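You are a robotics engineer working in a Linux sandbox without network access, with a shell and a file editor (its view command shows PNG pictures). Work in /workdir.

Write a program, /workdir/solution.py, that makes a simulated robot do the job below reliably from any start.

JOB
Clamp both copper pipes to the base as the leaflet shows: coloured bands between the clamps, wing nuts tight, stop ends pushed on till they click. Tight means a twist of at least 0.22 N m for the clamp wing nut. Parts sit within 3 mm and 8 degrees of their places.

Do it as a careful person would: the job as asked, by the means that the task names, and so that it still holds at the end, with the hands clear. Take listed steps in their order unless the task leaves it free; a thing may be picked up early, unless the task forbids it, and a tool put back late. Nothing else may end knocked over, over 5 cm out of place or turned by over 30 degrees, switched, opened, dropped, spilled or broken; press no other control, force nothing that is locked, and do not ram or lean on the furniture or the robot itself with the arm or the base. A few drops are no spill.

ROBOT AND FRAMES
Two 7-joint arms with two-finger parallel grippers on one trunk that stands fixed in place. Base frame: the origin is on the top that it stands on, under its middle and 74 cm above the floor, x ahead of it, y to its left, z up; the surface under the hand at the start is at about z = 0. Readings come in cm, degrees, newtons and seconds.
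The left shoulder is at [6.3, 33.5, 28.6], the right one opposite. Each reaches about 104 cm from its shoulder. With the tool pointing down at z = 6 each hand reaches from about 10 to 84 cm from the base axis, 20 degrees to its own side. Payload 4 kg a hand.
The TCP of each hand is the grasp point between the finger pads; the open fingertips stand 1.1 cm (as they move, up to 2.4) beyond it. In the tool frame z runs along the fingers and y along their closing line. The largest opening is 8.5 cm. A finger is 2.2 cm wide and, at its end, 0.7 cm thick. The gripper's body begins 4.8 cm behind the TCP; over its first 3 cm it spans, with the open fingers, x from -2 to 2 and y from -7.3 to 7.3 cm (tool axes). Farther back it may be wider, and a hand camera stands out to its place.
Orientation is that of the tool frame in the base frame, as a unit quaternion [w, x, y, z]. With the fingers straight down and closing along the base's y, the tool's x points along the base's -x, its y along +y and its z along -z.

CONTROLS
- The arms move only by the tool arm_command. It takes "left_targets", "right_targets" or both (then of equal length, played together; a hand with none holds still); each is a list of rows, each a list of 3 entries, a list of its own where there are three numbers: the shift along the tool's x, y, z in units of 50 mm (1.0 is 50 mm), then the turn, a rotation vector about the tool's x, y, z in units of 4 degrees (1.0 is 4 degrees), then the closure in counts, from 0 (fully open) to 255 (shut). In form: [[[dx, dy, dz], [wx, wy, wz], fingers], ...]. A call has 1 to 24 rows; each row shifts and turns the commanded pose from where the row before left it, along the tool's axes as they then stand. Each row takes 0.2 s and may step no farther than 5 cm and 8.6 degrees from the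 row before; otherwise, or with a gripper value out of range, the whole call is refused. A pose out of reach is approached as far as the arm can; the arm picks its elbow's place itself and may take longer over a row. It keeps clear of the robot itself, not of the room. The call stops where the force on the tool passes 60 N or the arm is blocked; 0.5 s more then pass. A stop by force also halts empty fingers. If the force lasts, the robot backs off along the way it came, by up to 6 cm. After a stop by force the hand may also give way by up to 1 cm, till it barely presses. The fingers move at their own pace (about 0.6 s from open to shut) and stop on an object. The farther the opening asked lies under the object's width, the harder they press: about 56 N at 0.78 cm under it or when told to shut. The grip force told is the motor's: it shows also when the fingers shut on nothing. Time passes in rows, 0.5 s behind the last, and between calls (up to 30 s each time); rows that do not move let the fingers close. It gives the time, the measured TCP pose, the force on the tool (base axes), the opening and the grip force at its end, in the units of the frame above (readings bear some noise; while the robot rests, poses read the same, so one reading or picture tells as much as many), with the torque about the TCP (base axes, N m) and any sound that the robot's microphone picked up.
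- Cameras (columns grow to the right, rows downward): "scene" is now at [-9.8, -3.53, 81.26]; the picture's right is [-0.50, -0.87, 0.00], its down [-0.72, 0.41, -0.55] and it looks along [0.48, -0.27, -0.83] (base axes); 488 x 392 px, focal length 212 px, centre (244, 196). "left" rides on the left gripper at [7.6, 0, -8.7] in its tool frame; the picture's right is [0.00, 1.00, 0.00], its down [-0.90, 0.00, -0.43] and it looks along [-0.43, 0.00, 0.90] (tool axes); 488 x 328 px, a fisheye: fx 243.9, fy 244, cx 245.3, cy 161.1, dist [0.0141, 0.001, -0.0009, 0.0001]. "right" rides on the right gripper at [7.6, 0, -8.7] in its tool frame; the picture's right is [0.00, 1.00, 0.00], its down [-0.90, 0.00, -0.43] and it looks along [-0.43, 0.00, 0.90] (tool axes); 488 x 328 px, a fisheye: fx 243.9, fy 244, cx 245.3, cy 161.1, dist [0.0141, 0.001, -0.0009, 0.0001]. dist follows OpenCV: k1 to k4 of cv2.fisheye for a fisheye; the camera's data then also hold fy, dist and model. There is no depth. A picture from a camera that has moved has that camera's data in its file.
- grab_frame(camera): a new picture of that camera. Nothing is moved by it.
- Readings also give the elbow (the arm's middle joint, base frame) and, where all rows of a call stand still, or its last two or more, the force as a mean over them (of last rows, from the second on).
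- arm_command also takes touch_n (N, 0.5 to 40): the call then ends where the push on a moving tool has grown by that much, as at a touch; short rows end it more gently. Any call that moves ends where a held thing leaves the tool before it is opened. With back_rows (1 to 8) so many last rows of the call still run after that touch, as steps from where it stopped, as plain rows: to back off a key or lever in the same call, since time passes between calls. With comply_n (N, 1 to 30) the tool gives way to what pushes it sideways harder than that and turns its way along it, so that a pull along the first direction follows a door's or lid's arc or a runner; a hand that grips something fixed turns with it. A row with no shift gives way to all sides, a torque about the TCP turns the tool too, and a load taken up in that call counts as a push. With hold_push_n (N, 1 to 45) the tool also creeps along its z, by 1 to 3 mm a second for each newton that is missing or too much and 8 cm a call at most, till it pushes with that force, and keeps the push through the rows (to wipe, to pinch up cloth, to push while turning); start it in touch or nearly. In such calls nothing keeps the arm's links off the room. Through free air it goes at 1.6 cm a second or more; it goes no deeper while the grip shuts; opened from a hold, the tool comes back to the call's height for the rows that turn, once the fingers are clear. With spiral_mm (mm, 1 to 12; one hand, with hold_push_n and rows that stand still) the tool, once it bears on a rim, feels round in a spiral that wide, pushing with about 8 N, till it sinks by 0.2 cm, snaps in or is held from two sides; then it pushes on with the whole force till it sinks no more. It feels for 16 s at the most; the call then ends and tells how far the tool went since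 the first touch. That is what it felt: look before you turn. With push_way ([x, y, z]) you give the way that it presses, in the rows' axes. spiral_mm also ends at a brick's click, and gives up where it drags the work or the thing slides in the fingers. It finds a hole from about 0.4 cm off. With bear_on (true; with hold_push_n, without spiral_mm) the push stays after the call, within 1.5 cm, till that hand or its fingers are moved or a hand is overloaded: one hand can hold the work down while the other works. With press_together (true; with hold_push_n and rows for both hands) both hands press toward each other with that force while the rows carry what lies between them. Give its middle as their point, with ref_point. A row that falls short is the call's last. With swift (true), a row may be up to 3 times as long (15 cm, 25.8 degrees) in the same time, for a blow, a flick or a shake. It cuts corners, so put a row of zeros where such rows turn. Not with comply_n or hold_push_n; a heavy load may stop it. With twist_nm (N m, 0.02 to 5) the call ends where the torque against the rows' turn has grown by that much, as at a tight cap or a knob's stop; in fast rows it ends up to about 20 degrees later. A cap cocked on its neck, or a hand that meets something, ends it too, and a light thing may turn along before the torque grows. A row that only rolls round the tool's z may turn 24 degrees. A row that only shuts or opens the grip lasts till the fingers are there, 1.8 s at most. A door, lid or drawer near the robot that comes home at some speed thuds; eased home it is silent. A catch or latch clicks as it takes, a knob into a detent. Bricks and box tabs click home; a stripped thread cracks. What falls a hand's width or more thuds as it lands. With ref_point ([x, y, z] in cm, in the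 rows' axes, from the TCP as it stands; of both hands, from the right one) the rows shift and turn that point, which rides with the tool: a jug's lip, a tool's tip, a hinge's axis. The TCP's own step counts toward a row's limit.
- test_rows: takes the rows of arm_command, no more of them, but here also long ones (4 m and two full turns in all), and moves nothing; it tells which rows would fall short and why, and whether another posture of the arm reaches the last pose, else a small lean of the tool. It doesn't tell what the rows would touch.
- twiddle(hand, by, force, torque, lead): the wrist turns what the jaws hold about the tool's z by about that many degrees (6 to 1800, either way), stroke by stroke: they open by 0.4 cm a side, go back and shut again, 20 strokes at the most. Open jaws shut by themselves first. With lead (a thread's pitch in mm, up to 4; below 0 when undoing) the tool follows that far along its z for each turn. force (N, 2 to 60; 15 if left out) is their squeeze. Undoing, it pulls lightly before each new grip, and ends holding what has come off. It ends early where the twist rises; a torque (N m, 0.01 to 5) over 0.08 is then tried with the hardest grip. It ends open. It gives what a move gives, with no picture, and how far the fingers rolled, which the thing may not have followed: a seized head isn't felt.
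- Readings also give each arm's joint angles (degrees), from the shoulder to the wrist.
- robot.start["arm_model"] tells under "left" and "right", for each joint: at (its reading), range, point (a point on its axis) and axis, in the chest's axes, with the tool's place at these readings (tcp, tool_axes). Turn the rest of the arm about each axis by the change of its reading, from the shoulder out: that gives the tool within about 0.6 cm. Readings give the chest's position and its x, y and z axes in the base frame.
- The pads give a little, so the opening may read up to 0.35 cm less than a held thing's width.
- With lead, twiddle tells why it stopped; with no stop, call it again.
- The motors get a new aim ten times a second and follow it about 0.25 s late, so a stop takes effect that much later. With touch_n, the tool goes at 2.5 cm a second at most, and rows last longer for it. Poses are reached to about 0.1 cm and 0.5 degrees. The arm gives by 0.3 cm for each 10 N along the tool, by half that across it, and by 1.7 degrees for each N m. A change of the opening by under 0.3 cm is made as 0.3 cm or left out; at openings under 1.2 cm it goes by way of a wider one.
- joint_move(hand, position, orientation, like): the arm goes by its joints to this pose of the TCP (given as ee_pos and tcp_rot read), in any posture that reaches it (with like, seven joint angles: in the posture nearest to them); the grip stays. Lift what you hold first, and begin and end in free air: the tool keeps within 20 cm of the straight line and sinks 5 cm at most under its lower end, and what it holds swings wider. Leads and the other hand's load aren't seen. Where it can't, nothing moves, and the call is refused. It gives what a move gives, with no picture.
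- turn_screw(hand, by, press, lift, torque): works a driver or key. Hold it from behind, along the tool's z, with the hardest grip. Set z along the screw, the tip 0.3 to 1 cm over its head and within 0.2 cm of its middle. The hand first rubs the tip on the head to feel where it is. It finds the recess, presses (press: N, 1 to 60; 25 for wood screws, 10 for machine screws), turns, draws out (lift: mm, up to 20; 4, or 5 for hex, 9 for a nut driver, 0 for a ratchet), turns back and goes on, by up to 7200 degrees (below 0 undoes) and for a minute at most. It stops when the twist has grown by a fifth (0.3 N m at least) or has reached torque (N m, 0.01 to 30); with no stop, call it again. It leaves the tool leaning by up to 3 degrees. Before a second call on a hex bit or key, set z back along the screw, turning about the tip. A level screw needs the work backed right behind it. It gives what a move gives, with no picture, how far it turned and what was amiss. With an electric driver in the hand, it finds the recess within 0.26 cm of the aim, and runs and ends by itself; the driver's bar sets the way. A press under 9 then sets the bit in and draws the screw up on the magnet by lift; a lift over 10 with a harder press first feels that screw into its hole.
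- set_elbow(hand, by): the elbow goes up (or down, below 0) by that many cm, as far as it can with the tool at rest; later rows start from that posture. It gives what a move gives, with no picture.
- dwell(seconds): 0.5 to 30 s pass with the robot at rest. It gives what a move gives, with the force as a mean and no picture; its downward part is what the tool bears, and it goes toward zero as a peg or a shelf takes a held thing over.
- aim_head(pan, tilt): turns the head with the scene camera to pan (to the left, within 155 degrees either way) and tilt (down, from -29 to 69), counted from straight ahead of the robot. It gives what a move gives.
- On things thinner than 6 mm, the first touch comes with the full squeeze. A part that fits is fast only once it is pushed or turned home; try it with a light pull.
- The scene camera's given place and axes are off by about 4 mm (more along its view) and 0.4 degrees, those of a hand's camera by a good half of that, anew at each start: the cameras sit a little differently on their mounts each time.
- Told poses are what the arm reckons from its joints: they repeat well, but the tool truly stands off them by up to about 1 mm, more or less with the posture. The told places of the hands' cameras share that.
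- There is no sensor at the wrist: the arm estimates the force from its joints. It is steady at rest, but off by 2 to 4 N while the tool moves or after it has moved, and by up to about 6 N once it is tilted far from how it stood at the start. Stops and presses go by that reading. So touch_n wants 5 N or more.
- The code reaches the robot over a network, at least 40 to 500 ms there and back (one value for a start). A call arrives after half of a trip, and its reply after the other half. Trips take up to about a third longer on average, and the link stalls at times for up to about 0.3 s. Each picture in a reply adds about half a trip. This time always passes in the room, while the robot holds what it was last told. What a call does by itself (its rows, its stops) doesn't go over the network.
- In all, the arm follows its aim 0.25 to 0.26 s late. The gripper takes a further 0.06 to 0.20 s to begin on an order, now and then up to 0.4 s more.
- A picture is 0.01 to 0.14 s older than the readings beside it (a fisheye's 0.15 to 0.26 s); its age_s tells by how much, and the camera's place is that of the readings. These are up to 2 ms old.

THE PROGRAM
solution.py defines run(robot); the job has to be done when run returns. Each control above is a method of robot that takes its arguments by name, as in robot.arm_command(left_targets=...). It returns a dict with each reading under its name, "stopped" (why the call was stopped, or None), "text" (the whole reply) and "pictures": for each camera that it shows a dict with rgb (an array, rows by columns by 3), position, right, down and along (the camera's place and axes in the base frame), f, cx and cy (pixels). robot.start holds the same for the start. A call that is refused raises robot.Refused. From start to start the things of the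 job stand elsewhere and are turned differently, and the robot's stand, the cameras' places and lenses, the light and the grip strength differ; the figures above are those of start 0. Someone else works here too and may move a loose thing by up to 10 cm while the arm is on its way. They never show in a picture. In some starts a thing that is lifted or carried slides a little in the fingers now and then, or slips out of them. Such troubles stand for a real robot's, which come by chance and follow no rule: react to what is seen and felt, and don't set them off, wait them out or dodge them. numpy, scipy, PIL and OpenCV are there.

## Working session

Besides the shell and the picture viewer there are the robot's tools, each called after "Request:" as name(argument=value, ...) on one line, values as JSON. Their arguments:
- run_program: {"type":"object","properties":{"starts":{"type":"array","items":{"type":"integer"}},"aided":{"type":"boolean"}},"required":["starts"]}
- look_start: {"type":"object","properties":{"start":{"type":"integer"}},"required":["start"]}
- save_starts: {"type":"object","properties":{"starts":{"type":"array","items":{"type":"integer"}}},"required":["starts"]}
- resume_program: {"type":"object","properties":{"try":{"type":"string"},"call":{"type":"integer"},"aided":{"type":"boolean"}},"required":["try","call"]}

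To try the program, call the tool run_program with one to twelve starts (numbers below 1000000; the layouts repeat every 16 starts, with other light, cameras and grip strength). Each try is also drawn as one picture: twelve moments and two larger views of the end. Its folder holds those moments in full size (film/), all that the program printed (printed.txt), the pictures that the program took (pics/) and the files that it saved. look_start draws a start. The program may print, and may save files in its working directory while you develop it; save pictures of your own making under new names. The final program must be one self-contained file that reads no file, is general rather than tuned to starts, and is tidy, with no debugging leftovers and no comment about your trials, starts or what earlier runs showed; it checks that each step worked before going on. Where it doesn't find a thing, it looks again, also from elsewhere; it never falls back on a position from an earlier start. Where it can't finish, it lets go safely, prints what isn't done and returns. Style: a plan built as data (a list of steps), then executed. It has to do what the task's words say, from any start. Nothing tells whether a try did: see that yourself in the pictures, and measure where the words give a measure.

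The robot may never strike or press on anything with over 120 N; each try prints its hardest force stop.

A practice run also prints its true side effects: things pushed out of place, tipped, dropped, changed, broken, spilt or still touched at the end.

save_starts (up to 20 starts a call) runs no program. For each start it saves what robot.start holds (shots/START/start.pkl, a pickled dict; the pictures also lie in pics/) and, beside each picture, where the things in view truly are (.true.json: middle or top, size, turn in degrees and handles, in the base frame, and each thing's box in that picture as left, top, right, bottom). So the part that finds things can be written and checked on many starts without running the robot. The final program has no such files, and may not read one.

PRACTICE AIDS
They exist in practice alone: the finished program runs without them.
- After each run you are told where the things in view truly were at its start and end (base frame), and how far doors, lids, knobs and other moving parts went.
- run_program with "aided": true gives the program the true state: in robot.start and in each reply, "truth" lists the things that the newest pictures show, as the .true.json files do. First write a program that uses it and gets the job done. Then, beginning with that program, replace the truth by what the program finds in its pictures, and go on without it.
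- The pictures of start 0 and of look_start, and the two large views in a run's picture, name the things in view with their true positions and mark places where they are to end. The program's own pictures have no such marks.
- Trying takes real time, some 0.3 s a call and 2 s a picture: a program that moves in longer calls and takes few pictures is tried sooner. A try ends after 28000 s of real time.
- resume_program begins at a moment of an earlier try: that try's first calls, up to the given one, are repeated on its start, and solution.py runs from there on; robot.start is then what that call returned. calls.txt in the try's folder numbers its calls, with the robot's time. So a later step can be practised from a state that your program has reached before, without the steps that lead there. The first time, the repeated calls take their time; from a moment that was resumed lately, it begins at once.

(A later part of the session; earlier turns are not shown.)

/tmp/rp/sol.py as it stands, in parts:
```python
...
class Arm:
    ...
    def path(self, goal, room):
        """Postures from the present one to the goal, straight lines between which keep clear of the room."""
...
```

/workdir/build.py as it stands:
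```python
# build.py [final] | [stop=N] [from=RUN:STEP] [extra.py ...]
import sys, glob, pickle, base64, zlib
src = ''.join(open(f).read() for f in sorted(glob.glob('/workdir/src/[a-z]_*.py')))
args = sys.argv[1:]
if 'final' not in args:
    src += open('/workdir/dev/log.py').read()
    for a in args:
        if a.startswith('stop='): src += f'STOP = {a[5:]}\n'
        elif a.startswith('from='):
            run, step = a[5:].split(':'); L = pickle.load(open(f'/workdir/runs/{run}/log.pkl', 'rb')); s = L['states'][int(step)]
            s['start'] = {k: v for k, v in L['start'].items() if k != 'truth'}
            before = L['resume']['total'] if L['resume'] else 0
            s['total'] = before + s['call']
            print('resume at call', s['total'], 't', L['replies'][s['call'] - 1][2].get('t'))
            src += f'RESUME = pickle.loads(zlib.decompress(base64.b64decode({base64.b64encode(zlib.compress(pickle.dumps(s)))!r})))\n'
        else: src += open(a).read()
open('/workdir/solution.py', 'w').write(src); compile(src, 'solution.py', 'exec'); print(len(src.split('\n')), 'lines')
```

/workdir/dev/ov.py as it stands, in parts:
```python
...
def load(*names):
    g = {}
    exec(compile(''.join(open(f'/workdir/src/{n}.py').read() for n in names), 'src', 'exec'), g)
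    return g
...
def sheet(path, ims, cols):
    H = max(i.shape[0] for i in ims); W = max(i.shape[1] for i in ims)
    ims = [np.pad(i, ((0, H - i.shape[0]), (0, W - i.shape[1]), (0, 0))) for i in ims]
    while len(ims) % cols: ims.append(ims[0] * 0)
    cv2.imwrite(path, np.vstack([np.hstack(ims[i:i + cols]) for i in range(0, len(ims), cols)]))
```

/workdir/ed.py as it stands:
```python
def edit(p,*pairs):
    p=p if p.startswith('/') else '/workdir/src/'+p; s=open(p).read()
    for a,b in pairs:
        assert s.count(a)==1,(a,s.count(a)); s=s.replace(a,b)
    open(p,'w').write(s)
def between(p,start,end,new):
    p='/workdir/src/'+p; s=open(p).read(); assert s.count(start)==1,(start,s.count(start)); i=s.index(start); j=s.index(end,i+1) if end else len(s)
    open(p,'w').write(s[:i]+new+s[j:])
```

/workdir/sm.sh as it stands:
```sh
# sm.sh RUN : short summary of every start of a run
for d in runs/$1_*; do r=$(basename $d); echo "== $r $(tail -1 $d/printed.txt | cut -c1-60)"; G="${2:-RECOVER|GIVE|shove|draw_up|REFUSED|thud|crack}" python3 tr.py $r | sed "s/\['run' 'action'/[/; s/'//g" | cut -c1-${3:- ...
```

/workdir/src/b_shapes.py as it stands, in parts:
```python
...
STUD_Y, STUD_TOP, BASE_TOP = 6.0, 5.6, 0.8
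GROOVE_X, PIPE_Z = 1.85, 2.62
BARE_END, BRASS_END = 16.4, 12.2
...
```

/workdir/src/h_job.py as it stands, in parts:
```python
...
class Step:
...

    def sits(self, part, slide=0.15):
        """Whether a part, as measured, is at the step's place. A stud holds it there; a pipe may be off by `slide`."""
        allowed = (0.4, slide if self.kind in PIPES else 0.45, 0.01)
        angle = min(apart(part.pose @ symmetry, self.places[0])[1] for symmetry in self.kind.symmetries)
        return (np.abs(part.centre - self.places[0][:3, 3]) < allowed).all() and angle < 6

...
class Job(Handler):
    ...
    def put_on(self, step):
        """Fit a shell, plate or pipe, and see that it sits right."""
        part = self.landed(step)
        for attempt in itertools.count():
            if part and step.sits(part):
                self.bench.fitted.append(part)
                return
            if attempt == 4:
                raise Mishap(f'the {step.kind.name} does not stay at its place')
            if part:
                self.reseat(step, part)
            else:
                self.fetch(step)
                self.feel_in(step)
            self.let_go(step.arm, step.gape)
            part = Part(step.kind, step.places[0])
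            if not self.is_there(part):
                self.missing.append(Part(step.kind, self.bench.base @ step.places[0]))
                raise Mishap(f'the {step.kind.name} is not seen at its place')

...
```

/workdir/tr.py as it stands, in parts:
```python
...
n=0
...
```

```bash
cd /workdir; cmp solution.py /tmp/final_038.py && echo same; ls runs/038_start144 runs/038_start144/film; head -c 1500 runs/038_start144/calls.txt; echo; grep -c . runs/038_start*/calls.txt; grep -il 'thud\|crack' runs/038_start*/calls.txt; grep -i 'click\|snap' runs/038_start144/calls.txt | cut -c1-300
```

```text
same
runs/038_start144:
calls.txt
film
film.png
pics
printed.txt
solution.py

runs/038_start144/film:
00_0s.png
01_48s.png
02_94s.png
03_166s.png
04_234s.png
05_370s.png
06_507s.png
07_739s.png
08_866s.png
09_1070s.png
10_1251s.png
11_1478s.png
1 5.7 s joint_move
2 11.4 s joint_move
3 12.2 s arm_command
4 15.1 s joint_move
5 17.9 s joint_move
6 19.0 s dwell
7 19.1 s grab_frame
8 22.5 s joint_move
9 23.7 s dwell
10 23.8 s grab_frame
11 26.0 s joint_move
12 28.2 s joint_move
13 29.4 s dwell
14 29.4 s grab_frame
15 31.6 s joint_move
16 32.7 s dwell
17 32.8 s grab_frame
18 35.3 s joint_move
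19 36.5 s dwell
20 36.6 s grab_frame
21 39.0 s joint_move
22 40.2 s dwell
23 40.3 s grab_frame
24 41.9 s joint_move
25 42.7 s arm_command
26 43.8 s joint_move
27 45.0 s dwell
28 45.1 s grab_frame
29 48.5 s joint_move
30 49.7 s dwell
31 49.8 s grab_frame
32 52.0 s joint_move
33 54.2 s joint_move
34 55.4 s dwell
35 55.4 s grab_frame
36 57.6 s joint_move
37 58.7 s dwell
38 58.8 s grab_frame
39 61.3 s joint_move
40 62.5 s dwell
41 62.5 s grab_frame
42 65.0 s joint_move
43 66.2 s dwell
44 66.3 s grab_frame
45 71.8 s joint_move
46 74.2 s joint_move
47 79.1 s joint_move
48 80.2 s dwell
49 80.3 s grab_frame
50 86.6 s joint_move
51 87.8 s dwell
52 87.9 s grab_frame
53 94.2 s joint_move
54 95.4 s dwell
55 95.5 s grab_frame
56 98.8 s joint_move
57 101.3 s joint_move
58 104.1 s joint_move
59 106.9 s joint_move
60 109.6 s joint_move
61 112.8 s joint_move
62 114.0 s dwell
63 114.0 s grab_frame
64 120.3 s joint_move
65 121.5 s dwell
66 121.6 s grab_frame
67 127.9 s joint_move
68 129.1 s dwell
69 129.2 s grab_frame
70 147.5 s joint_move
71 150.2 s joint_move
72 152.7 s joint_move
73 154.0 s arm_command
74 156.5 s joint_move
75 157.7 s dwell
76 157.8
runs/038_start143/calls.txt:754
runs/038_start144/calls.txt:786
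runs/038_start145/calls.txt:724
runs/038_start146/calls.txt:715
runs/038_start147/calls.txt:815
runs/038_start148/calls.txt:795
runs/038_start149/calls.txt:781
runs/038_start150/calls.txt:705
runs/038_start151/calls.txt:791
runs/038_start152/calls.txt:730
runs/038_start153/calls.txt:761
runs/038_start154/calls.txt:788
```

View /workdir/runs/038_start144/film.png

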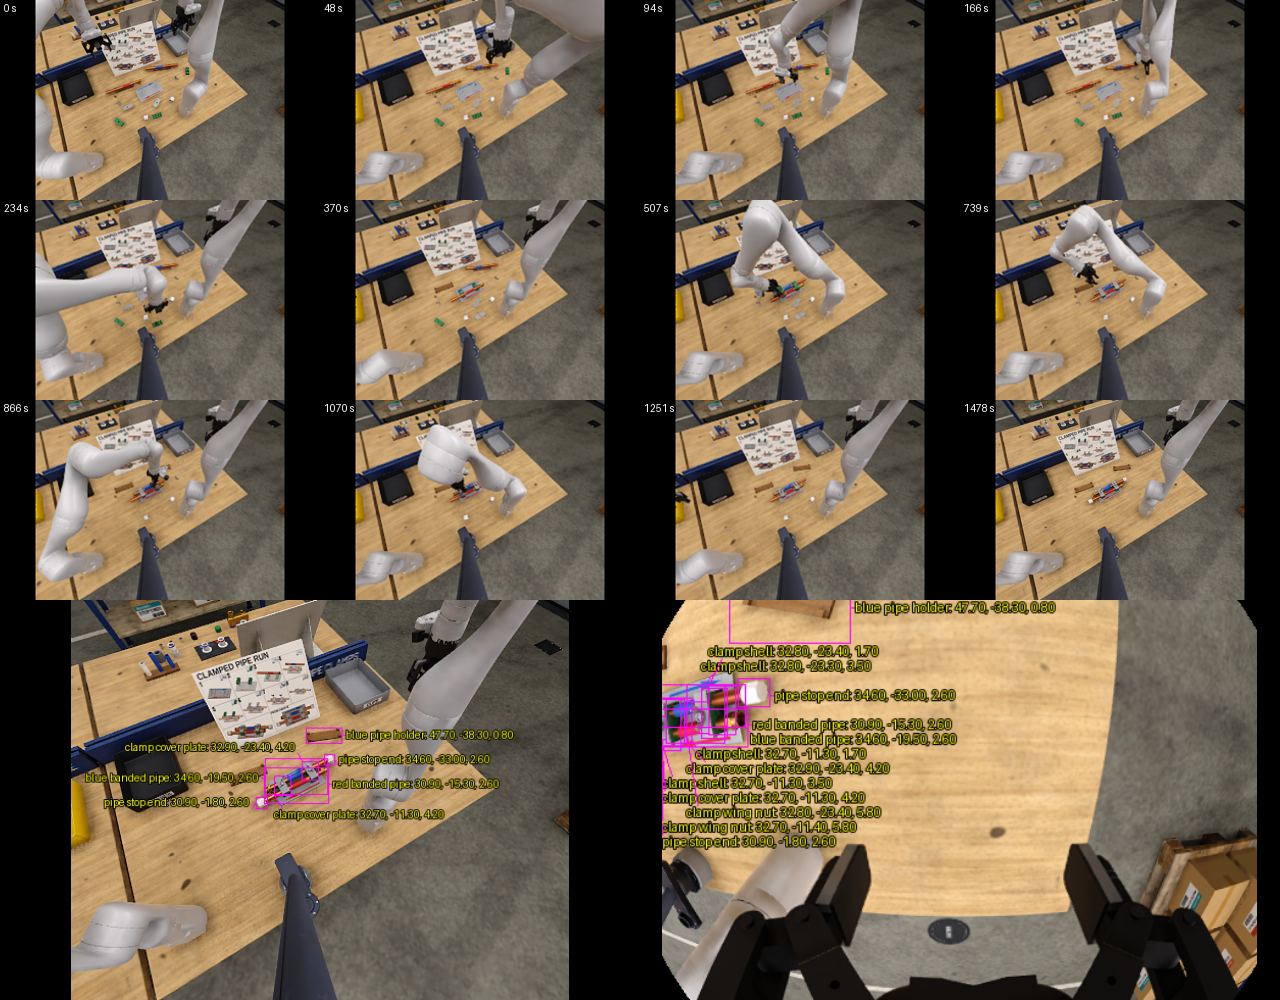

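```bash
cd /workdir; cat runs/038_start144/printed.txt | cut -c1-200; awk '{print $4,$5,$6,$7,$8}' runs/038_start144/calls.txt | sort | uniq -c; ls runs/038_start144/pics | grep png | tr '\n' ' '; cat pic.py; cat tr.py; ls dev
```

```text
put a lower shell on stud 2: the fingers did not close on the clamp shell as they should
start a wing nut on stud 1: stopped in row 4 (right hand): the arm was blocked; the commanded pose is now the measured one
push a stop end onto the blue pipe: the stop end is held the wrong way round
Done.
    489 arm_command    
     82 dwell    
     82 grab_frame    
    133 joint_move    
000_left.png 000_right.png 000_scene.png 010_left.png 014_left.png 019_left.png 022_left.png 026_left.png 029_left.png 035_right.png 039_right.png 044_right.png 047_right.png 051_right.png 054_right.png 061_right.png 065_right.png 069_right.png 080_left.png 084_left.png 088_left.png 097_right.png 108_right.png 118_right.png 126_right.png 135_left.png 149_left.png 154_left.png 166_left.png 175_left.png 184_left.png 188_left.png 204_left.png 213_left.png 223_left.png 229_left.png 237_right.png 247_right.png 256_right.png 267_right.png 272_right.png 281_right.png 290_right.png 297_right.png 303_right.png 317_right.png 326_right.png 337_right.png 347_left.png 355_left.png 361_left.png 368_left.png 372_left.png 385_left.png 394_left.png 404_left.png 413_left.png 423_left.png 431_right.png 442_right.png 462_right.png 470_right.png 485_left.png 497_left.png 502_left.png 518_left.png 589_left.png 596_right.png 603_right.png 615_right.png 623_right.png 629_right.png 647_right.png 712_right.png 721_left.png 735_left.png 744_left.png 769_right.png 774_right.png 783_right.png 795_right.png 800_right.png 816_right.png 821_right.png 847_right.png import sys; sys.path.insert(0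,'/workdir/dev')
from replay import *
# pic.py cols scale RUN:call[:x,y,w,h] ...  -> /tmp/m.png
cols,sc=int(sys.argv[1]),float(sys.argv[2]); ims=[]; C={}
for a in sys.argv[3:]:
    a=a.split(':'); run=a[0] or run
    if run not in C: C[run]=pictures(run,load(run))
    i=max(j for j in C[run] if j<int(a[1])); im=cv2.imread(C[run][i])[::-1,::-1]
    if len(a)>2: x,y,w,h=map(int,a[2].split(',')); im=im[y:y+h,x:x+w]
    im=cv2.resize(im,None,fx=sc,fy=sc,interpolation=cv2.INTER_CUBIC if sc>1 else cv2.INTER_AREA); cv2.putText(im,f'{run[-7:]} {i+1}',(4,12),0,.4,(0,255,255),1); ims.append(im)
from ov import sheet; sheet('/tmp/m.png',ims,cols)
import sys,re,os
# tr.py RUN [first call] [last call] : compact trace
L=open(f'/workdir/runs/{sys.argv[1]}/trace.txt').read().split('\n'); a,b=(list(map(int,sys.argv[2:4]))+[0,99999][len(sys.argv[2:4]):])
n=0
for l in L:
    m=re.match(r'\s*(\d+)\s+([\d.]+) (.*)',l)
    if m: n=int(m.group(1)); l=m.group(1)+' '+m.group(3).strip()
    if a<=n<=b and not ('force on the tool changed' in l and 'arm_command' in l and not re.search('snap|click|thud',l)):
        if not re.search(os.environ.get('G',''),l): continue
        print(re.sub(r'\b0\.','.',re.sub(r'(\d)\.0\b',r'\1',l)).replace(', ',' ').replace('measure_','').replace('<run_path>.Mishap: ','').strip()[:230])
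cal0.npy
cal2.pkl
cal4.pkl
d1.py
drop.py
e1.py
e10.py
e11.py
e12.py
e13.py
e14.py
e2.py
e3.py
e4.py
e4b.py
e4c.py
e5.py
e6.py
e7.py
e8.py
e9.py
fake.py
k0.py
k1.py
k2.py
lib0.py
log.py
m0.pkl
mm.pkl
model.py
ov.py
replay.py
t1.py
t10.py
t11.py
t12.py
t13.py
t14.py
t15.py
t16.py
t17.py
t18.py
t19.py
t2.py
t20.py
t21.py
t22.py
t23.py
t24.py
t25.py
t26.py
t27.py
t28.py
t3.py
t4.py
t5.py
t6.py
t7.py
t8.py
t9.py
t_cal.py
t_cal2.py
t_cal3.py
t_cal4.py
t_fin.py
t_fin2.py
t_fin3.py
t_rect.py
t_rect2.py
tq.py
vis0.py
```

```bash
cd /workdir; cat > dev/score.py <<'EOF'
# score.py FILE : measures the end states pasted from run_program (one line a start)
import re, sys, numpy as np
for line in open(sys.argv[1]):
    if ':' not in line: continue
    start = line.split(':')[0]
    T = [(n.strip(), np.array(eval(c)), float(a)) for n, c, a in re.findall(r'([a-z ]+) middle (\[.*?\]), turned (\S+) deg', line)]
    get = lambda w: sorted([t for t in T if w in t[0]], key=lambda t: t[1][1])
    nuts = get('nut'); o = (nuts[0][1] + nuts[1][1]) / 2; y = nuts[1][1] - nuts[0][1]; y /= np.linalg.norm(y); x = np.cross(y, (0, 0, 1))
    L = lambda c: np.array([(c - o) @ x, (c - o) @ y, c[2]])
    red, blue = L(get('red b')[0][1]), L(get('blue b')[0][1]); caps = [L(t[1]) for t in get('stop')]
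    slabs = get('shell') + get('plate'); yaw = np.degrees(np.arctan2(y[1], y[0]))
    off = max(np.hypot(L(t[1])[0], abs(L(t[1])[1]) - 6) for t in slabs); ang = max(abs((t[2] - yaw + 90) % 180 - 90) for t in slabs)
    print(start, f'slabs {len(slabs)} off {off:.2f} ang {ang:.0f} z', sorted({t[1][2].item() for t in slabs}), 'nuts', [t[1][2].item() for t in nuts],
          f'red {red[0] + 1.85:+.2f} {red[1] - 2.1:+.2f} blue {blue[0] - 1.85:+.2f} {-blue[1] - 2.1:+.2f} caps {caps[1][1] - red[1]:.2f} {blue[1] - caps[0][1]:.2f}')
EOF
cat > /tmp/e038.txt <<'EOF'
143: clamp shell middle [32.9, 27.8, 1.7], turned 90.0 degrees; clamp shell middle [32.9, 27.7, 3.5], turned 90.0 degrees; clamp cover plate middle [33.0, 15.6, 4.2], turned 90.0 degrees; clamp shell middle [32.9, 15.8, 1.7], turned 90.0 degrees; clamp shell middle [32.9, 15.8, 3.5], turned -90.0 degrees; clamp cover plate middle [32.9, 27.8, 4.2], turned -90.0 degrees; red banded pipe middle [31.1, 23.7, 2.6], turned 180.0 degrees; blue banded pipe middle [34.7, 19.6, 2.6], turned -6.0 degrees; clamp wing nut middle [33.0, 27.7, 5.8], turned -77.0 degrees; clamp wing nut middle [33.0, 15.7, 5.8], turned 67.0 degrees; pipe stop end middle [34.7, 6.1, 2.6], turned -28.0 degrees; pipe stop end middle [31.2, 37.2, 2.6], turned -73.0 degrees
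144: clamp shell middle [32.7, -11.3, 1.7], turned 90.0 degrees; clamp shell middle [32.8, -23.3, 3.5], turned -90.0 degrees; clamp cover plate middle [32.9, -23.4, 4.2], turned 90.0 degrees; clamp shell middle [32.8, -23.4, 1.7], turned -90.0 degrees; clamp shell middle [32.7, -11.3, 3.5], turned 90.0 degrees; clamp cover plate middle [32.7, -11.3, 4.2], turned 90.0 degrees; red banded pipe middle [30.9, -15.3, 2.6], turned -180.0 degrees; blue banded pipe middle [34.6, -19.5, 2.6], turned 1.0 degrees; clamp wing nut middle [32.8, -23.4, 5.8], turned 9.0 degrees; clamp wing nut middle [32.7, -11.4, 5.8], turned -35.0 degrees; pipe stop end middle [30.9, -1.8, 2.6], turned 57.0 degrees; pipe stop end middle [34.6, -33.0, 2.6], turned 106.0 degrees
145: clamp shell middle [33.1, 27.5, 1.7], turned -92.0 degrees; clamp shell middle [33.1, 27.6, 3.5], turned 88.0 degrees; clamp cover plate middle [33.1, 27.6, 4.2], turned 89.0 degrees; clamp shell middle [32.7, 15.5, 1.7], turned 88.0 degrees; clamp shell middle [32.7, 15.7, 3.5], turned 88.0 degrees; clamp cover plate middle [32.8, 15.7, 4.2], turned -91.0 degrees; red banded pipe middle [31.2, 23.7, 2.6], turned -167.0 degrees; blue banded pipe middle [34.6, 19.3, 2.6], turned 11.0 degrees; clamp wing nut middle [33.1, 27.6, 5.8], turned -159.0 degrees; clamp wing nut middle [32.8, 15.6, 5.8], turned -88.0 degrees; pipe stop end middle [34.3, 5.8, 2.6], turned -74.0 degrees; pipe stop end middle [31.5, 37.2, 2.6], turned -53.0 degrees
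146: clamp shell middle [27.8, 0.5, 1.7], turned -91.0 degrees; clamp shell middle [27.8, 0.6, 3.5], turned -91.0 degrees; clamp cover plate middle [28.0, 12.5, 4.2], turned 89.0 degrees; clamp shell middle [27.9, 12.4, 1.7], turned 89.0 degrees; clamp shell middle [27.9, 12.6, 3.5], turned 89.0 degrees; clamp cover plate middle [27.7, 0.5, 4.2], turned -91.0 degrees; red banded pipe middle [26.1, 8.6, 2.6], turned 179.0 degrees; blue banded pipe middle [29.6, 4.1, 2.6], turned -3.0 degrees; clamp wing nut middle [27.8, 0.5, 5.8], turned 111.0 degrees; clamp wing nut middle [28.0, 12.5, 5.8], turned -160.0 degrees; pipe stop end middle [29.4, -9.4, 2.6], turned -127.0 degrees; pipe stop end middle [26.3, 22.2, 2.6], turned -177.0 degrees
147: clamp shell middle [28.1, 21.7, 1.7], turned 88.0 degrees; clamp shell middle [28.1, 21.6, 3.5], turned 88.0 degrees; clamp cover plate middle [28.2, 21.6, 4.2], turned 88.0 degrees; clamp shell middle [27.7, 9.7, 1.7], turned -92.0 degrees; clamp shell middle [27.8, 9.8, 3.5], turned 88.0 degrees; clamp cover plate middle [27.8, 9.8, 4.2], turned -92.0 degrees; red banded pipe middle [26.2, 18.0, 2.6], turned -173.0 degrees; blue banded pipe middle [29.7, 13.4, 2.6], turned 8.0 degrees; clamp wing nut middle [27.8, 9.7, 5.8], turned -163.0 degrees; clamp wing nut middle [28.1, 21.7, 5.8], turned -174.0 degrees; pipe stop end middle [29.2, -0.1, 2.6], turned -101.0 degrees; pipe stop end middle [26.6, 31.5, 2.6], turned -180.0 degrees
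148: clamp shell middle [33.0, -24.2, 1.7], turned -89.0 degrees; clamp shell middle [33.0, -24.2, 3.5], turned -89.0 degrees; clamp cover plate middle [33.0, -24.3, 4.2], turned 90.0 degrees; clamp shell middle [32.8, -12.3, 1.7], turned -89.0 degrees; clamp shell middle [32.8, -12.2, 3.5], turned 91.0 degrees; clamp cover plate middle [32.9, -12.3, 4.2], turned -89.0 degrees; red banded pipe middle [31.1, -16.3, 2.6], turned -179.0 degrees; blue banded pipe middle [34.7, -20.4, 2.6], turned 2.0 degrees; clamp wing nut middle [33.0, -24.3, 5.8], turned -167.0 degrees; clamp wing nut middle [32.9, -12.3, 5.8], turned -30.0 degrees; pipe stop end middle [30.9, -2.8, 2.6], turned 119.0 degrees; pipe stop end middle [34.9, -33.9, 2.6], turned 13.0 degrees
149: clamp shell middle [32.8, 27.5, 1.7], turned 91.0 degrees; clamp shell middle [32.7, 27.6, 3.5], turned 91.0 degrees; clamp cover plate middle [32.8, 27.5, 4.2], turned -89.0 degrees; clamp shell middle [33.0, 15.5, 1.7], turned -89.0 degrees; clamp shell middle [33.0, 15.4, 3.5], turned 91.0 degrees; clamp cover plate middle [33.0, 15.6, 4.2], turned 93.0 degrees; red banded pipe middle [31.0, 23.6, 2.6], turned -179.0 degrees; blue banded pipe middle [34.7, 19.5, 2.6], turned 4.0 degrees; clamp wing nut middle [32.8, 27.5, 5.8], turned 11.0 degrees; clamp wing nut middle [33.0, 15.5, 5.8], turned -143.0 degrees; pipe stop end middle [35.0, 5.9, 2.6], turned -105.0 degrees; pipe stop end middle [30.8, 37.1, 2.6], turned -179.0 degrees
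150: clamp shell middle [32.8, -11.8, 1.7], turned -92.0 degrees; clamp shell middle [32.5, -23.7, 3.5], turned -92.0 degrees; clamp cover plate middle [32.5, -23.7, 4.2], turned 88.0 degrees; clamp shell middle [32.5, -23.7, 1.7], turned 88.0 degrees; clamp shell middle [32.8, -11.8, 3.5], turned -92.0 degrees; clamp cover plate middle [32.9, -11.7, 4.2], turned -92.0 degrees; red banded pipe middle [30.9, -15.5, 2.6], turned -162.0 degrees; blue banded pipe middle [34.4, -19.9, 2.6], turned 28.0 degrees; clamp wing nut middle [32.8, -11.8, 5.8], turned -24.0 degrees; clamp wing nut middle [32.5, -23.7, 5.8], turned -95.0 degrees; pipe stop end middle [31.3, -2.0, 2.6], turned 161.0 degrees; pipe stop end middle [33.9, -33.4, 2.6], turned -97.0 degrees
151: clamp shell middle [33.3, 26.8, 1.7], turned 90.0 degrees; clamp shell middle [33.3, 26.7, 3.5], turned 90.0 degrees; clamp cover plate middle [33.3, 26.8, 4.2], turned -90.0 degrees; clamp shell middle [33.2, 14.7, 1.7], turned -90.0 degrees; clamp shell middle [33.2, 14.8, 3.5], turned 90.0 degrees; clamp cover plate middle [33.3, 14.7, 4.2], turned 90.0 degrees; red banded pipe middle [31.4, 22.8, 2.6], turned 168.0 degrees; blue banded pipe middle [35.0, 18.4, 2.6], turned -9.0 degrees; clamp wing nut middle [33.3, 14.7, 5.8], turned -123.0 degrees; clamp wing nut middle [33.3, 26.7, 5.8], turned -2.0 degrees; pipe stop end middle [34.9, 4.9, 2.6], turned -110.0 degrees; pipe stop end middle [31.5, 36.3, 2.6], turned -178.0 degrees
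152: clamp shell middle [32.6, -11.3, 1.7], turned 90.0 degrees; clamp shell middle [32.6, -11.4, 3.5], turned 90.0 degrees; clamp cover plate middle [32.6, -11.4, 4.2], turned -90.0 degrees; clamp shell middle [32.6, -23.3, 1.7], turned 90.0 degrees; clamp shell middle [32.6, -23.4, 3.5], turned 90.0 degrees; clamp cover plate middle [32.7, -23.2, 4.2], turned 90.0 degrees; red banded pipe middle [30.8, -15.2, 2.6], turned 168.0 degrees; blue banded pipe middle [34.4, -19.7, 2.6], turned -13.0 degrees; clamp wing nut middle [32.6, -11.4, 5.8], turned 139.0 degrees; clamp wing nut middle [32.6, -23.4, 5.8], turned -71.0 degrees; pipe stop end middle [30.8, -1.7, 2.6], turned 13.0 degrees; pipe stop end middle [34.4, -33.2, 2.6], turned 34.0 degrees
153: clamp shell middle [33.1, 15.7, 1.7], turned 90.0 degrees; clamp shell middle [33.0, 27.7, 3.5], turned 90.0 degrees; clamp cover plate middle [33.1, 15.8, 4.2], turned 90.0 degrees; clamp shell middle [33.0, 27.6, 1.7], turned -90.0 degrees; clamp shell middle [33.1, 15.7, 3.5], turned 90.0 degrees; clamp cover plate middle [33.1, 27.7, 4.2], turned 90.0 degrees; red banded pipe middle [31.3, 23.9, 2.6], turned 175.0 degrees; blue banded pipe middle [34.9, 19.5, 2.6], turned -2.0 degrees; clamp wing nut middle [33.2, 15.7, 5.8], turned -121.0 degrees; clamp wing nut middle [33.1, 27.7, 5.8], turned -82.0 degrees; pipe stop end middle [34.9, 6.0, 2.6], turned 98.0 degrees; pipe stop end middle [31.2, 37.4, 2.6], turned -116.0 degrees
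154: clamp shell middle [32.8, -13.5, 1.7], turned 90.0 degrees; clamp shell middle [32.8, -13.5, 3.5], turned -90.0 degrees; clamp cover plate middle [32.9, -1.5, 4.2], turned -90.0 degrees; clamp shell middle [32.9, -1.6, 1.7], turned -90.0 degrees; clamp shell middle [32.9, -1.5, 3.5], turned 90.0 degrees; clamp cover plate middle [32.9, -13.5, 4.2], turned -91.0 degrees; red banded pipe middle [31.1, -5.5, 2.6], turned 160.0 degrees; blue banded pipe middle [34.7, -9.7, 2.6], turned -16.0 degrees; clamp wing nut middle [32.9, -13.5, 5.8], turned -159.0 degrees; clamp wing nut middle [32.9, -1.5, 5.8], turned 166.0 degrees; pipe stop end middle [31.1, 8.0, 2.6], turned 86.0 degrees; pipe stop end middle [34.6, -23.2, 2.6], turned -63.0 degrees
EOF
python3 dev/score.py /tmp/e038.txt; sh sm.sh 037 'STEP [456] |measure_fitted|reseat' 130 | awk '/==/{print} /STEP 4/{p=1} /STEP 6/{p=0} p'
```

```text
143 slabs 6 off 0.14 ang 0 z [1.7, 3.5, 4.2] nuts [5.8, 5.8] red -0.05 -0.10 blue -0.15 -0.00 caps 13.50 13.50
144 slabs 6 off 0.10 ang 0 z [1.7, 3.5, 4.2] nuts [5.8, 5.8] red +0.02 +0.02 blue -0.02 +0.02 caps 13.50 13.50
145 slabs 6 off 0.14 ang 1 z [1.7, 3.5, 4.2] nuts [5.8, 5.8] red +0.05 -0.04 blue -0.14 +0.16 caps 13.50 13.50
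146 slabs 6 off 0.14 ang 0 z [1.7, 3.5, 4.2] nuts [5.8, 5.8] red +0.02 -0.03 blue -0.11 +0.27 caps 13.60 13.50
147 slabs 6 off 0.14 ang 1 z [1.7, 3.5, 4.2] nuts [5.8, 5.8] red +0.04 +0.16 blue -0.04 +0.16 caps 13.51 13.51
148 slabs 6 off 0.14 ang 1 z [1.7, 3.5, 4.2] nuts [5.8, 5.8] red +0.02 -0.08 blue -0.12 +0.01 caps 13.50 13.50
149 slabs 6 off 0.14 ang 2 z [1.7, 3.5, 4.2] nuts [5.8, 5.8] red -0.01 +0.03 blue -0.08 -0.07 caps 13.50 13.60
150 slabs 6 off 0.11 ang 1 z [1.7, 3.5, 4.2] nuts [5.8, 5.8] red +0.04 +0.11 blue -0.05 +0.01 caps 13.51 13.51
151 slabs 6 off 0.14 ang 0 z [1.7, 3.5, 4.2] nuts [5.8, 5.8] red -0.05 +0.00 blue -0.15 +0.20 caps 13.50 13.50
152 slabs 6 off 0.22 ang 0 z [1.7, 3.5, 4.2] nuts [5.8, 5.8] red +0.05 +0.10 blue -0.05 +0.20 caps 13.50 13.50
153 slabs 6 off 0.14 ang 0 z [1.7, 3.5, 4.2] nuts [5.8, 5.8] red +0.02 +0.12 blue -0.12 +0.11 caps 13.50 13.50
154 slabs 6 off 0.10 ang 1 z [1.7, 3.5, 4.2] nuts [5.8, 5.8] red +0.05 -0.10 blue -0.05 +0.10 caps 13.50 13.50
== 037_start126 Done.
156 STEP 4 lay the red pipe in the shells cpu 38
193 fitted True [.01 0 0][-.7 0 -.1] s0.92
193 STEP 5 lay the blue pipe in the shells cpu 46
218 fitted True [-.13 .06 0][.2 0 0] s0.9
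== 037_start128 Done.
156 STEP 4 lay the red pipe in the shells cpu 42
167 STEP 4 lay the red pipe in the shells cpu 43
200 fitted True [0 .09 0][0 0 -.1] s0.98
200 STEP 5 lay the blue pipe in the shells cpu 50
228 fitted True [-.12 .02 0][.1 0 0] s0.99
== 037_start129 Done.
153 STEP 4 lay the red pipe in the shells cpu 40
180 fitted True [-.04 -.13 0][.5 0 -.1] s0.98
180 STEP 5 lay the blue pipe in the shells cpu 45
208 fitted True [-.13 -.13 0][.3 0 -.1] s0.92
== 037_start130 Done.
163 STEP 4 lay the red pipe in the shells cpu 39
194 fitted True [-.02 -.04 0][-.1 0 -.1] s0.99
194 STEP 5 lay the blue pipe in the shells cpu 45
222 fitted True [-.11 -.13 0][.5 0 .1] s0.94
== 037_start131 Done.
171 STEP 4 lay the red pipe in the shells cpu 46
206 fitted True [.04 -.21 0][.3 0 .1] s0.99
217 reseat done
221 fitted True [.13 .01 0][.3 0 .1] s0.98
221 STEP 5 lay the blue pipe in the shells cpu 53
251 fitted True [-.14 .02 0][0 0 .1] s0.96
== 037_start132 Done.
185 STEP 4 lay the red pipe in the shells cpu 55
215 fitted True [0 -.04 0][.2 0 0] s0.99
215 STEP 5 lay the blue pipe in the shells cpu 61
248 fitted True [-.15 .04 0][-.1 0 0] s1
== 037_start135 Done.
203 STEP 4 lay the red pipe in the shells cpu 61
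210 STEP 4 lay the red pipe in the shells cpu 63
245 fitted True [-.06 -.2 0][.4 0 0] s0.97
254 reseat done
258 fitted True [-.04 .04 0][.5 0 0] s0.98
258 STEP 5 lay the blue pipe in the shells cpu 71
292 fitted True [-.12 -.15 0][.4 0 -.1] s0.94
== 037_start136 Done.
130 STEP 4 lay the red pipe in the shells cpu 40
154 fitted True [.07 0 0][-.4 0 -.2] s0.98
154 STEP 5 lay the blue pipe in the shells cpu 47
183 fitted True [-.14 .01 0][.2 0 .1] s0.99
== 037_start138 Done.
152 STEP 4 lay the red pipe in the shells cpu 46
180 fitted True [.01 .01 0][.3 0 .2] s0.92
180 STEP 5 lay the blue pipe in the shells cpu 52
212 fitted True [-.15 .02 0][.1 0 0] s0.98
== 037_start139 Done.
152 STEP 4 lay the red pipe in the shells cpu 38
190 fitted True [.06 .04 0][-.4 0 .3] s0.97
190 STEP 5 lay the blue pipe in the shells cpu 46
213 fitted True [-.02 0 0][0 0 -.1] s0.98
== 037_start140 Done.
186 STEP 4 lay the red pipe in the shells cpu 51
212 fitted True [0 -.14 0][.6 0 .1] s0.99
212 STEP 5 lay the blue pipe in the shells cpu 56
239 fitted True [-.11 -.02 0][.8 0 .2] s0.95
== 037_start142 Done.
151 STEP 4 lay the red pipe in the shells cpu 39
178 fitted True [.02 -.16 0][.7 0 -.3] s0.99
185 reseat done
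189 fitted True [-.04 -.01 0][.6 0 -.1] s0.99
189 STEP 5 lay the blue pipe in the shells cpu 46
216 fitted True [-.13 -.1 0][.5 0 0] s0.98
```

```bash
cd /workdir; sed -n 405,475p runs/038_start144/calls.txt | awk '{printf "%s:%s:%s ", $1,$2,substr($4,1,5)}'; echo; python3 - <<'EOF'
import cv2, json, numpy as np, sys
sys.path.insert(0,'/workdir/dev')
from ov import sheet
d='/workdir/runs/038_start144/pics/'
ims=[]
for n in ['442_right','462_right','470_right','485_left','497_left','502_left']:
    im=cv2.imread(d+n+'.png')[::-1,::-1].copy(); j=json.load(open(d+n+'.json')); print(n, {k:np.round(j[k],2).tolist() for k in ('position','along','right') if k in j}, [k for k in j if k not in ('position','along','right')][:12])
    cv2.putText(im,n,(4,12),0,.4,(0,255,255),1); ims.append(im)
sheet('/tmp/m.png',ims,3)
EOF
```

```text
405:730.2:arm_c 406:731.6:arm_c 407:734.2:arm_c 408:736.8:joint 409:739.4:joint 410:742.0:joint 411:743.2:dwell 412:743.2:grab_ 413:744.7:arm_c 414:746.8:arm_c 415:748.0:arm_c 416:749.2:arm_c 417:750.4:arm_c 418:751.9:arm_c 419:753.1:dwell 420:753.2:grab_ 421:758.1:joint 422:760.8:joint 423:762.2:arm_c 424:764.7:arm_c 425:765.7:arm_c 426:767.1:arm_c 427:770.0:joint 428:772.7:joint 429:773.9:arm_c 430:777.0:joint 431:780.0:joint 432:783.0:joint 433:784.2:dwell 434:784.3:grab_ 435:786.4:arm_c 436:788.5:arm_c 437:789.7:arm_c 438:790.8:arm_c 439:792.0:arm_c 440:793.2:arm_c 441:794.4:arm_c 442:795.5:arm_c 443:797.1:arm_c 444:799.4:joint 445:800.6:dwell 446:800.7:grab_ 447:803.1:arm_c 448:805.3:arm_c 449:806.5:arm_c 450:807.7:dwell 451:807.8:grab_ 452:810.8:arm_c 453:812.0:arm_c 454:813.2:arm_c 455:814.5:arm_c 456:815.3:arm_c 457:819.9:arm_c 458:822.0:arm_c 459:822.9:arm_c 460:823.8:arm_c 461:825.2:arm_c 462:826.0:arm_c 463:828.5:joint 464:831.1:joint 465:832.3:dwell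 466:832.4:grab_ 467:834.5:arm_c 468:836.1:arm_c 469:837.3:arm_c 470:838.5:arm_c 471:839.9:arm_c 472:841.9:arm_c 473:843.1:arm_c 474:846.8:arm_c 475:848.0:arm_c 
442_right {'position': [33.4, -55.59, 14.21], 'along': [-0.07, 0.91, -0.41], 'right': [-1.0, -0.07, -0.0]} ['down', 'f', 'cx', 'cy', 'fy', 'dist', 'model', 'age_s']
462_right {'position': [25.22, 22.92, 9.42], 'along': [0.46, -0.79, -0.41], 'right': [0.86, 0.5, -0.0]} ['down', 'f', 'cx', 'cy', 'fy', 'dist', 'model', 'age_s']
470_right {'position': [28.25, 17.34, 14.19], 'along': [0.46, -0.78, -0.42], 'right': [0.86, 0.51, -0.0]} ['down', 'f', 'cx', 'cy', 'fy', 'dist', 'model', 'age_s']
485_left {'position': [20.07, -15.93, 19.53], 'along': [-0.43, 0.0, -0.9], 'right': [-0.0, -1.0, 0.0]} ['down', 'f', 'cx', 'cy', 'fy', 'dist', 'model', 'age_s']
497_left {'position': [38.2, -18.18, 21.56], 'along': [-0.3, -0.31, -0.9], 'right': [0.72, -0.7, -0.0]} ['down', 'f', 'cx', 'cy', 'fy', 'dist', 'model', 'age_s']
502_left {'position': [38.64, -18.29, 17.05], 'along': [-0.34, -0.32, -0.88], 'right': [0.71, -0.7, -0.02]} ['down', 'f', 'cx', 'cy', 'fy', 'dist', 'model', 'age_s']
```

View /tmp/m.png

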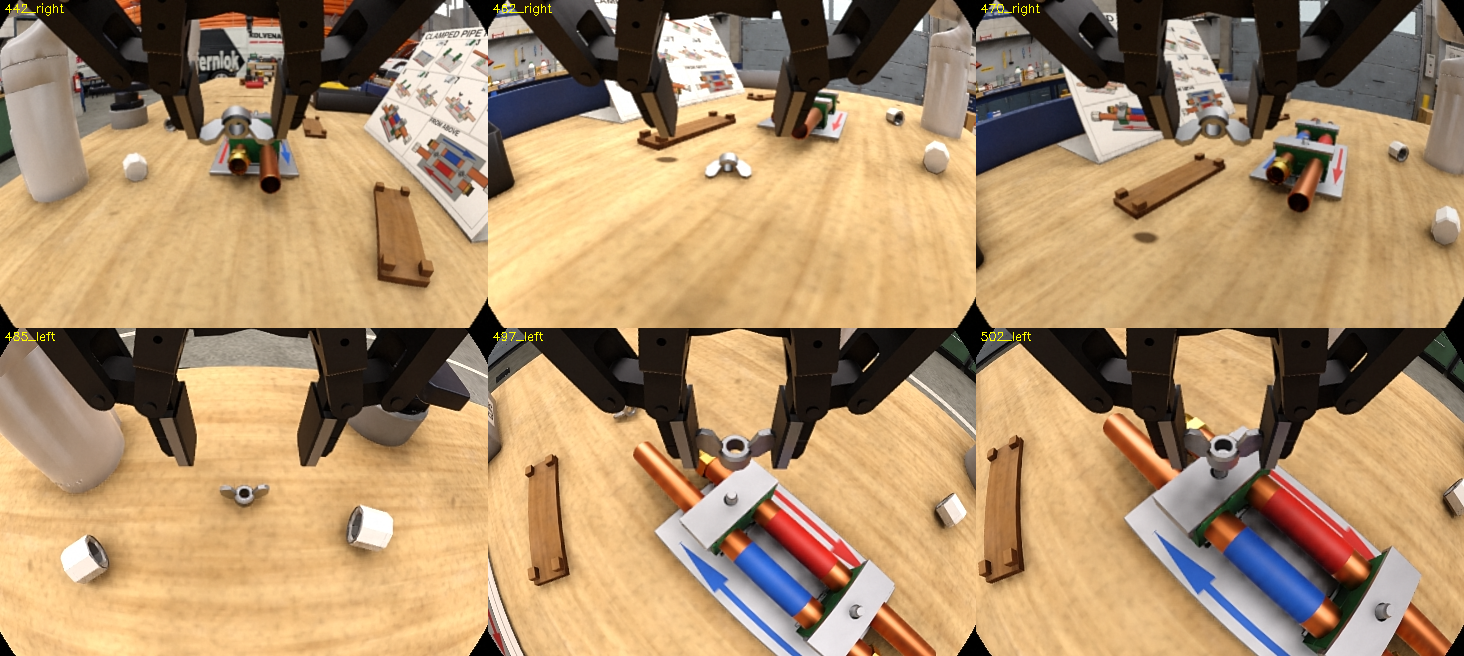

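```bash
cd /workdir; cp -r src /tmp/src_038; mkdir -p keep; cp /tmp/final_038.py keep/final_038.py; cp -r src keep/src_038; cat > e1.py <<'EOF'
from ed import *
edit('b_shapes.py',("GROOVE_X, PIPE_Z = 1.85, 2.62","GROOVE_X, PIPE_Z = 1.8, 2.62"))
edit('h_job.py',("def sits(self, part, slide=0.15):","def sits(self, part, slide):"),
 ("            if part and step.sits(part):","            if part and step.sits(part, max(0.08, 0.05 * attempt)):"))
EOF
python3 e1.py; python3 build.py stop=12; cat cl.py; cat dev/replay.py; cat dev/t9.py
```

```text
2067 lines
import sys; sys.path.insert(0,'/workdir/dev')
from replay import *
# cl.py RUN a b : calls
L=load(sys.argv[1])
for j in range(int(sys.argv[2])-1,int(sys.argv[3])):
    c,k,r=L['replies'][j]
    if c in('dwell','grab_frame'): continue
    if isinstance(r,str): print(j+1,c,r[:80]); continue
    h=k.get('hand') or ('left' if 'left_targets' in k else 'right'); rows=k.get(h+'_targets') or []
    sh=np.round(np.sum([x[0] for x in rows],0)*5,2).tolist() if rows else ''; tn=np.round(np.sum([x[1] for x in rows],0)*4).astype(int).tolist() if rows else ''
    g=[a[:5] for a in k if a.endswith(('_n','_mm','_nm'))]
    print(f"{j+1} {c[:3]} {h[0]} {sh}{tn if tn and any(tn) else ''} {''.join(g)} -> {r[h+'_ee_pos']} F{np.round(r[h+'_wrist_force']).astype(int).tolist()} o{r[h+'_opening']} {str(r.get('stopped') or '').split('): ')[-1][:25]} {r.get('heard') or ''}".replace(', ',' ').replace('-0.0 ','0 ').replace('0.0 ','0 '))
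# replay a run offline with the present sources: from replay import *; S, job = replay('027_start0', step=3, until=120)
import sys, os, glob, pickle, numpy as np, cv2, types
def sources(own=None):
    os.makedirs('/tmp/rp', exist_ok=True); cwd = os.getcwd(); os.chdir('/tmp/rp')
    src = open(own).read() if own else ''.join(open(f).read() for f in sorted(glob.glob('/workdir/src/[a-z]_*.py'))) + open('/workdir/dev/log.py').read()
    open('/tmp/rp/sol.py', 'w').write(src)
    m = types.ModuleType('sol'); sys.modules['sol'] = m; exec(compile(src, '/tmp/rp/sol.py', 'exec'), m.__dict__); os.chdir(cwd); return m
class Halt(BaseException): pass
def load(run): return pickle.load(open(f'/workdir/runs/{run}/log.pkl', 'rb'))
def pictures(run, L):
    """call index -> png"""
    files = sorted(glob.glob(f'/workdir/runs/{run}/pics/*.png'), key=lambda f: int(os.path.basename(f).split('_')[0]))
    files = [f for f in files if not os.path.basename(f).startswith('000')]
    idx = [i for i, (c, k, r) in enumerate(L['replies']) if c == 'grab_frame']
    return dict(zip(idx, files[len(files) - len(idx):]))
def reply(L, P, i):
    r = dict(L['replies'][i][2])
    if i in P: r['pictures'] = {c: dict(p, rgb=cv2.imread(P[i])[..., ::-1].copy()) for c, p in r['pictures'].items()}
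    return r
def replay(run, step=None, until=None, S=None, show=True):
    S = S or sources(); L = load(run); P = pictures(run, L)
    if show: S.OUT = sys.stdout
    class Robot:
        class Refused(Exception): pass
        def __getattr__(s, name):
            def f(**k):
                i = S.CALLS[0] - 1
                if i >= len(L['replies']) or (until and i >= until): raise Halt('end')
                if L['replies'][i][0] != name: raise Halt(f'diverged at {i + 1}: {name} for {L["replies"][i][0]}')
                if isinstance(L['replies'][i][2], str): raise s.Refused(L['replies'][i][2])
                return reply(L, P, i)
            return f
    R = Robot(); R.start = dict(L['start']); S.RESUME = L['resume']
    if step:
        S.RESUME = dict(L['states'][step], start=L['start']); S.CALLS[0] = S.RESUME['call']
        for c, k, r in L['replies'][:S.CALLS[0]]:
            if not isinstance(r, str): R.start.update(r)
    os.chdir('/tmp/rp')
    try: S.run(R)
    except Halt as h: print('halt:', h)
    finally: os.chdir('/workdir')
    return S, S.NOW.get('job')
def view_at(S, run, call, L=None, mount=None):
    """the View of the last picture taken at or before this call"""
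    L = L or load(run); P = pictures(run, L); i = max(j for j in P if j < call); r = reply(L, P, i); h = L['replies'][i][1]['camera']
    R = dict(L['start'])
    for c, k, x in L['replies'][:i + 1]:
        if not isinstance(x, str): R.update(x)
    T = S.pose(R[h + '_ee_pos'], np.degrees(S.Rotation.from_quat(np.roll(R[h + '_tcp_rot'], -1)).as_rotvec()))
    if mount is None: mount = L['states'][max(L['states'])]['mounts'][h == 'right']
    return S.View(r['pictures'][h], T, R[h + '_opening'], mount)
if __name__ == '__main__':
    replay(sys.argv[1], *map(int, sys.argv[2:]))
import sys; sys.path.insert(0,'/workdir/dev')
from replay import *
def job_at(run,step,S=None):
    S=S or sources(); L=load(run); st=L['states'][step]
    class Rb:
        class Refused(Exception): pass
    R=Rb(); R.start=dict(L['start'])
    for c,k,r in L['replies'][:st['call']]:
        if not isinstance(r,str): R.start.update(r)
    job=S.Job(R); S.restore(job,st); return S,job
def draw(S,job,path='/tmp/m.png',sc=4):
    b=job.bench; im=np.zeros(b.bare.shape+(3,),np.uint8); im[b.bare]=(120,170,210); im[b.bulky()]=(60,60,160); im[b.field&b.bare]=(150,200,240)
    im=cv2.resize(im,None,fx=sc,fy=sc,interpolation=cv2.INTER_NEAREST)
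    for f,h in b.boxes()[1:]:
        c=S.apply(f,S.grid((-1,1),(-1,1),(-1,1))*h); p=((c[:,:2]-S.MAP[0,0,:2]+.5)*sc)[:,::-1].astype(np.int32)
        cv2.polylines(im,[cv2.convexHull(p)],True,(0,0,0),1)
    cv2.imwrite(path,im[::-1,::-1][60:420,60:820])
if __name__=='__main__':
    S,job=job_at('030_start7',4); draw(S,job)
    print([ (S.pz(f),h) for f,h in job.bench.fixtures[-3:]])
    part=job.bench.in_stock(S.RED_PIPE)[0]; print(S.pz(part.pose))
    arm=job.arms[0]; room=job.room(arm,True,but=part)
    for g in S.RED_PIPE.grasps:
        t=part.pose@g.tool; q,i=arm.chain.postures(t[None])
        c,r=arm.chain.spheres(q,3.6)
        beyond=np.abs((c@room.axes).reshape(c.shape[:2]+(-1,3))+room.origins)-room.halves
        gaps=(S.length(np.maximum(beyond,0))+np.minimum(beyond.max(-1),0))-r[:,None]
        k=gaps.min((1,2)).argmax(); s,bx=np.unravel_index(gaps[k].argmin(),gaps[k].shape)
        print(len(q),room.clearance(c,r).max().round(2),gaps[k].min().round(2),'sphere',s,'box',bx,len(job.bench.fixtures))
```

Request:
run_program(starts=[144,146,151])

```text
start 144: the program ran to its end; ended at 847 s after 453 calls; force stops 0; side effects: none; picture: runs/039_start144/film.png
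truly, at the start (base frame, cm): clamp shell middle [12.1, -13.3, 0.9], turned 170.0 degrees; clamp shell middle [21.2, 11.6, 0.9], turned -66.0 degrees; clamp cover plate middle [28.6, 2.2, 0.5], turned -2.0 degrees; clamp shell middle [33.4, -55.0, 0.9], turned -123.0 degrees; clamp shell middle [15.3, -42.8, 0.9], turned -63.0 degrees; clamp cover plate middle [20.8, -18.2, 0.5], turned 31.0 degrees; red banded pipe middle [45.6, -2.4, 1.9], turned -96.0 degrees; blue banded pipe middle [47.8, -38.0, 1.9], turned -110.0 degrees; clamp wing nut middle [34.5, 6.7, 0.6], turned -150.0 degrees; clamp wing nut middle [32.3, -43.1, 0.6], turned 5.0 degrees; pipe stop end middle [14.6, -5.9, 1.5], turned 73.0 degrees; pipe stop end middle [17.3, -29.1, 1.5], turned 124.0 degrees; red pipe holder middle [45.6, -2.1, 0.8], turned -96.0 degrees; pipe run leaflet middle [67.2, -21.6, 13.3], turned -94.0 degrees; blue pipe holder middle [47.7, -38.3, 0.8], turned -110.0 degrees; clamp base middle [33.0, -18.0, 2.8], turned -90.0 degrees
truly, at the end (base frame, cm): clamp shell middle [32.9, -11.8, 1.7], turned 90.0 degrees; clamp shell middle [32.9, -23.7, 3.5], turned -90.0 degrees; clamp cover plate middle [32.9, -11.9, 4.3], turned 89.0 degrees; clamp shell middle [32.9, -23.8, 1.7], turned -90.0 degrees; clamp shell middle [32.9, -11.8, 3.5], turned 90.0 degrees; clamp cover plate middle [32.9, -23.7, 4.2], turned 90.0 degrees; red banded pipe middle [31.1, -15.7, 2.6], turned -131.0 degrees; blue banded pipe middle [34.7, -20.0, 2.6], turned 50.0 degrees; clamp wing nut middle [32.9, -23.8, 5.8], turned -63.0 degrees; clamp wing nut middle [32.3, -43.1, 0.6], turned 5.0 degrees; pipe stop end middle [14.6, -5.9, 1.5], turned 73.0 degrees; pipe stop end middle [17.3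, -29.1, 1.5], turned 124.0 degrees; clamp base middle [32.9, -17.8, 2.8], turned -90.0 degrees; blue pipe holder middle [47.7, -38.3, 0.8], turned -110.0 degrees; red pipe holder middle [45.6, -2.1, 0.8], turned -96.0 degrees; pipe run leaflet middle [67.2, -21.6, 13.3], turned -94.0 degrees
Done.

start 146: the program ran to its end; ended at 1206 s after 635 calls; force stops 0; side effects: none; picture: runs/039_start146/film.png
truly, at the start (base frame, cm): 
truly, at the end (base frame, cm): clamp shell middle [28.0, 0.9, 1.7], turned -90.0 degrees; clamp shell middle [28.0, 1.0, 3.5], turned -91.0 degrees; clamp cover plate middle [28.1, 1.1, 4.2], turned -91.0 degrees; clamp shell middle [28.0, 13.0, 1.7], turned 90.0 degrees; clamp shell middle [28.0, 12.9, 3.5], turned 90.0 degrees; clamp cover plate middle [28.1, 13.0, 4.3], turned 90.0 degrees; red banded pipe middle [26.2, 9.1, 2.6], turned -125.0 degrees; blue banded pipe middle [29.8, 4.7, 2.6], turned 57.0 degrees; clamp wing nut middle [28.1, 1.0, 5.8], turned 110.0 degrees; clamp wing nut middle [7.0, -14.1, 0.6], turned 88.0 degrees; pipe stop end middle [16.2, 19.1, 1.5], turned 96.0 degrees; pipe stop end middle [13.6, -5.5, 1.5], turned 118.0 degrees; clamp base middle [28.0, 7.0, 2.8], turned -90.0 degrees; blue pipe holder middle [43.3, -11.6, 0.8], turned -77.0 degrees; red pipe holder middle [42.6, 26.0, 0.8], turned -95.0 degrees; pipe run leaflet middle [63.1, 3.2, 13.3], turned -90.0 degrees
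put a cover plate on stud 1: the fingers did not close on the cover plate as they should
start a wing nut on stud 1: no free way for the arm
start a wing nut on stud 1: no free way for the arm
start a wing nut on stud 1: no free way for the arm
start a wing nut on stud 1: stopped in row 4 (left hand): the held thing left the tool; the commanded pose is now the measured one
Done.

start 151: the program ran to its end; ended at 1019 s after 490 calls; force stops 0; side effects: none; picture: runs/039_start151/film.png
truly, at the start (base frame, cm): 
truly, at the end (base frame, cm): clamp shell middle [33.0, 27.6, 1.7], turned 89.0 degrees; clamp shell middle [33.1, 27.7, 3.5], turned 90.0 degrees; clamp cover plate middle [33.1, 27.7, 4.3], turned -90.0 degrees; clamp cover plate middle [33.0, 15.8, 4.2], turned 89.0 degrees; red banded pipe middle [31.2, 24.0, 2.6], turned 179.0 degrees; blue banded pipe middle [34.8, 19.4, 2.6], turned 55.0 degrees; clamp wing nut middle [33.0, 15.7, 5.8], turned -124.0 degrees; clamp wing nut middle [38.2, -4.6, 0.6], turned 112.0 degrees; pipe stop end middle [25.4, 38.2, 1.5], turned 71.0 degrees; pipe stop end middle [18.0, 15.0, 1.5], turned 102.0 degrees; clamp base middle [33.0, 21.7, 2.8], turned -90.0 degrees; blue pipe holder middle [45.7, 4.4, 0.8], turned -83.0 degrees; pipe run leaflet middle [60.9, 21.8, 13.3], turned -91.0 degrees; red pipe holder middle [46.7, 37.0, 0.8], turned -93.0 degrees
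Done.
```

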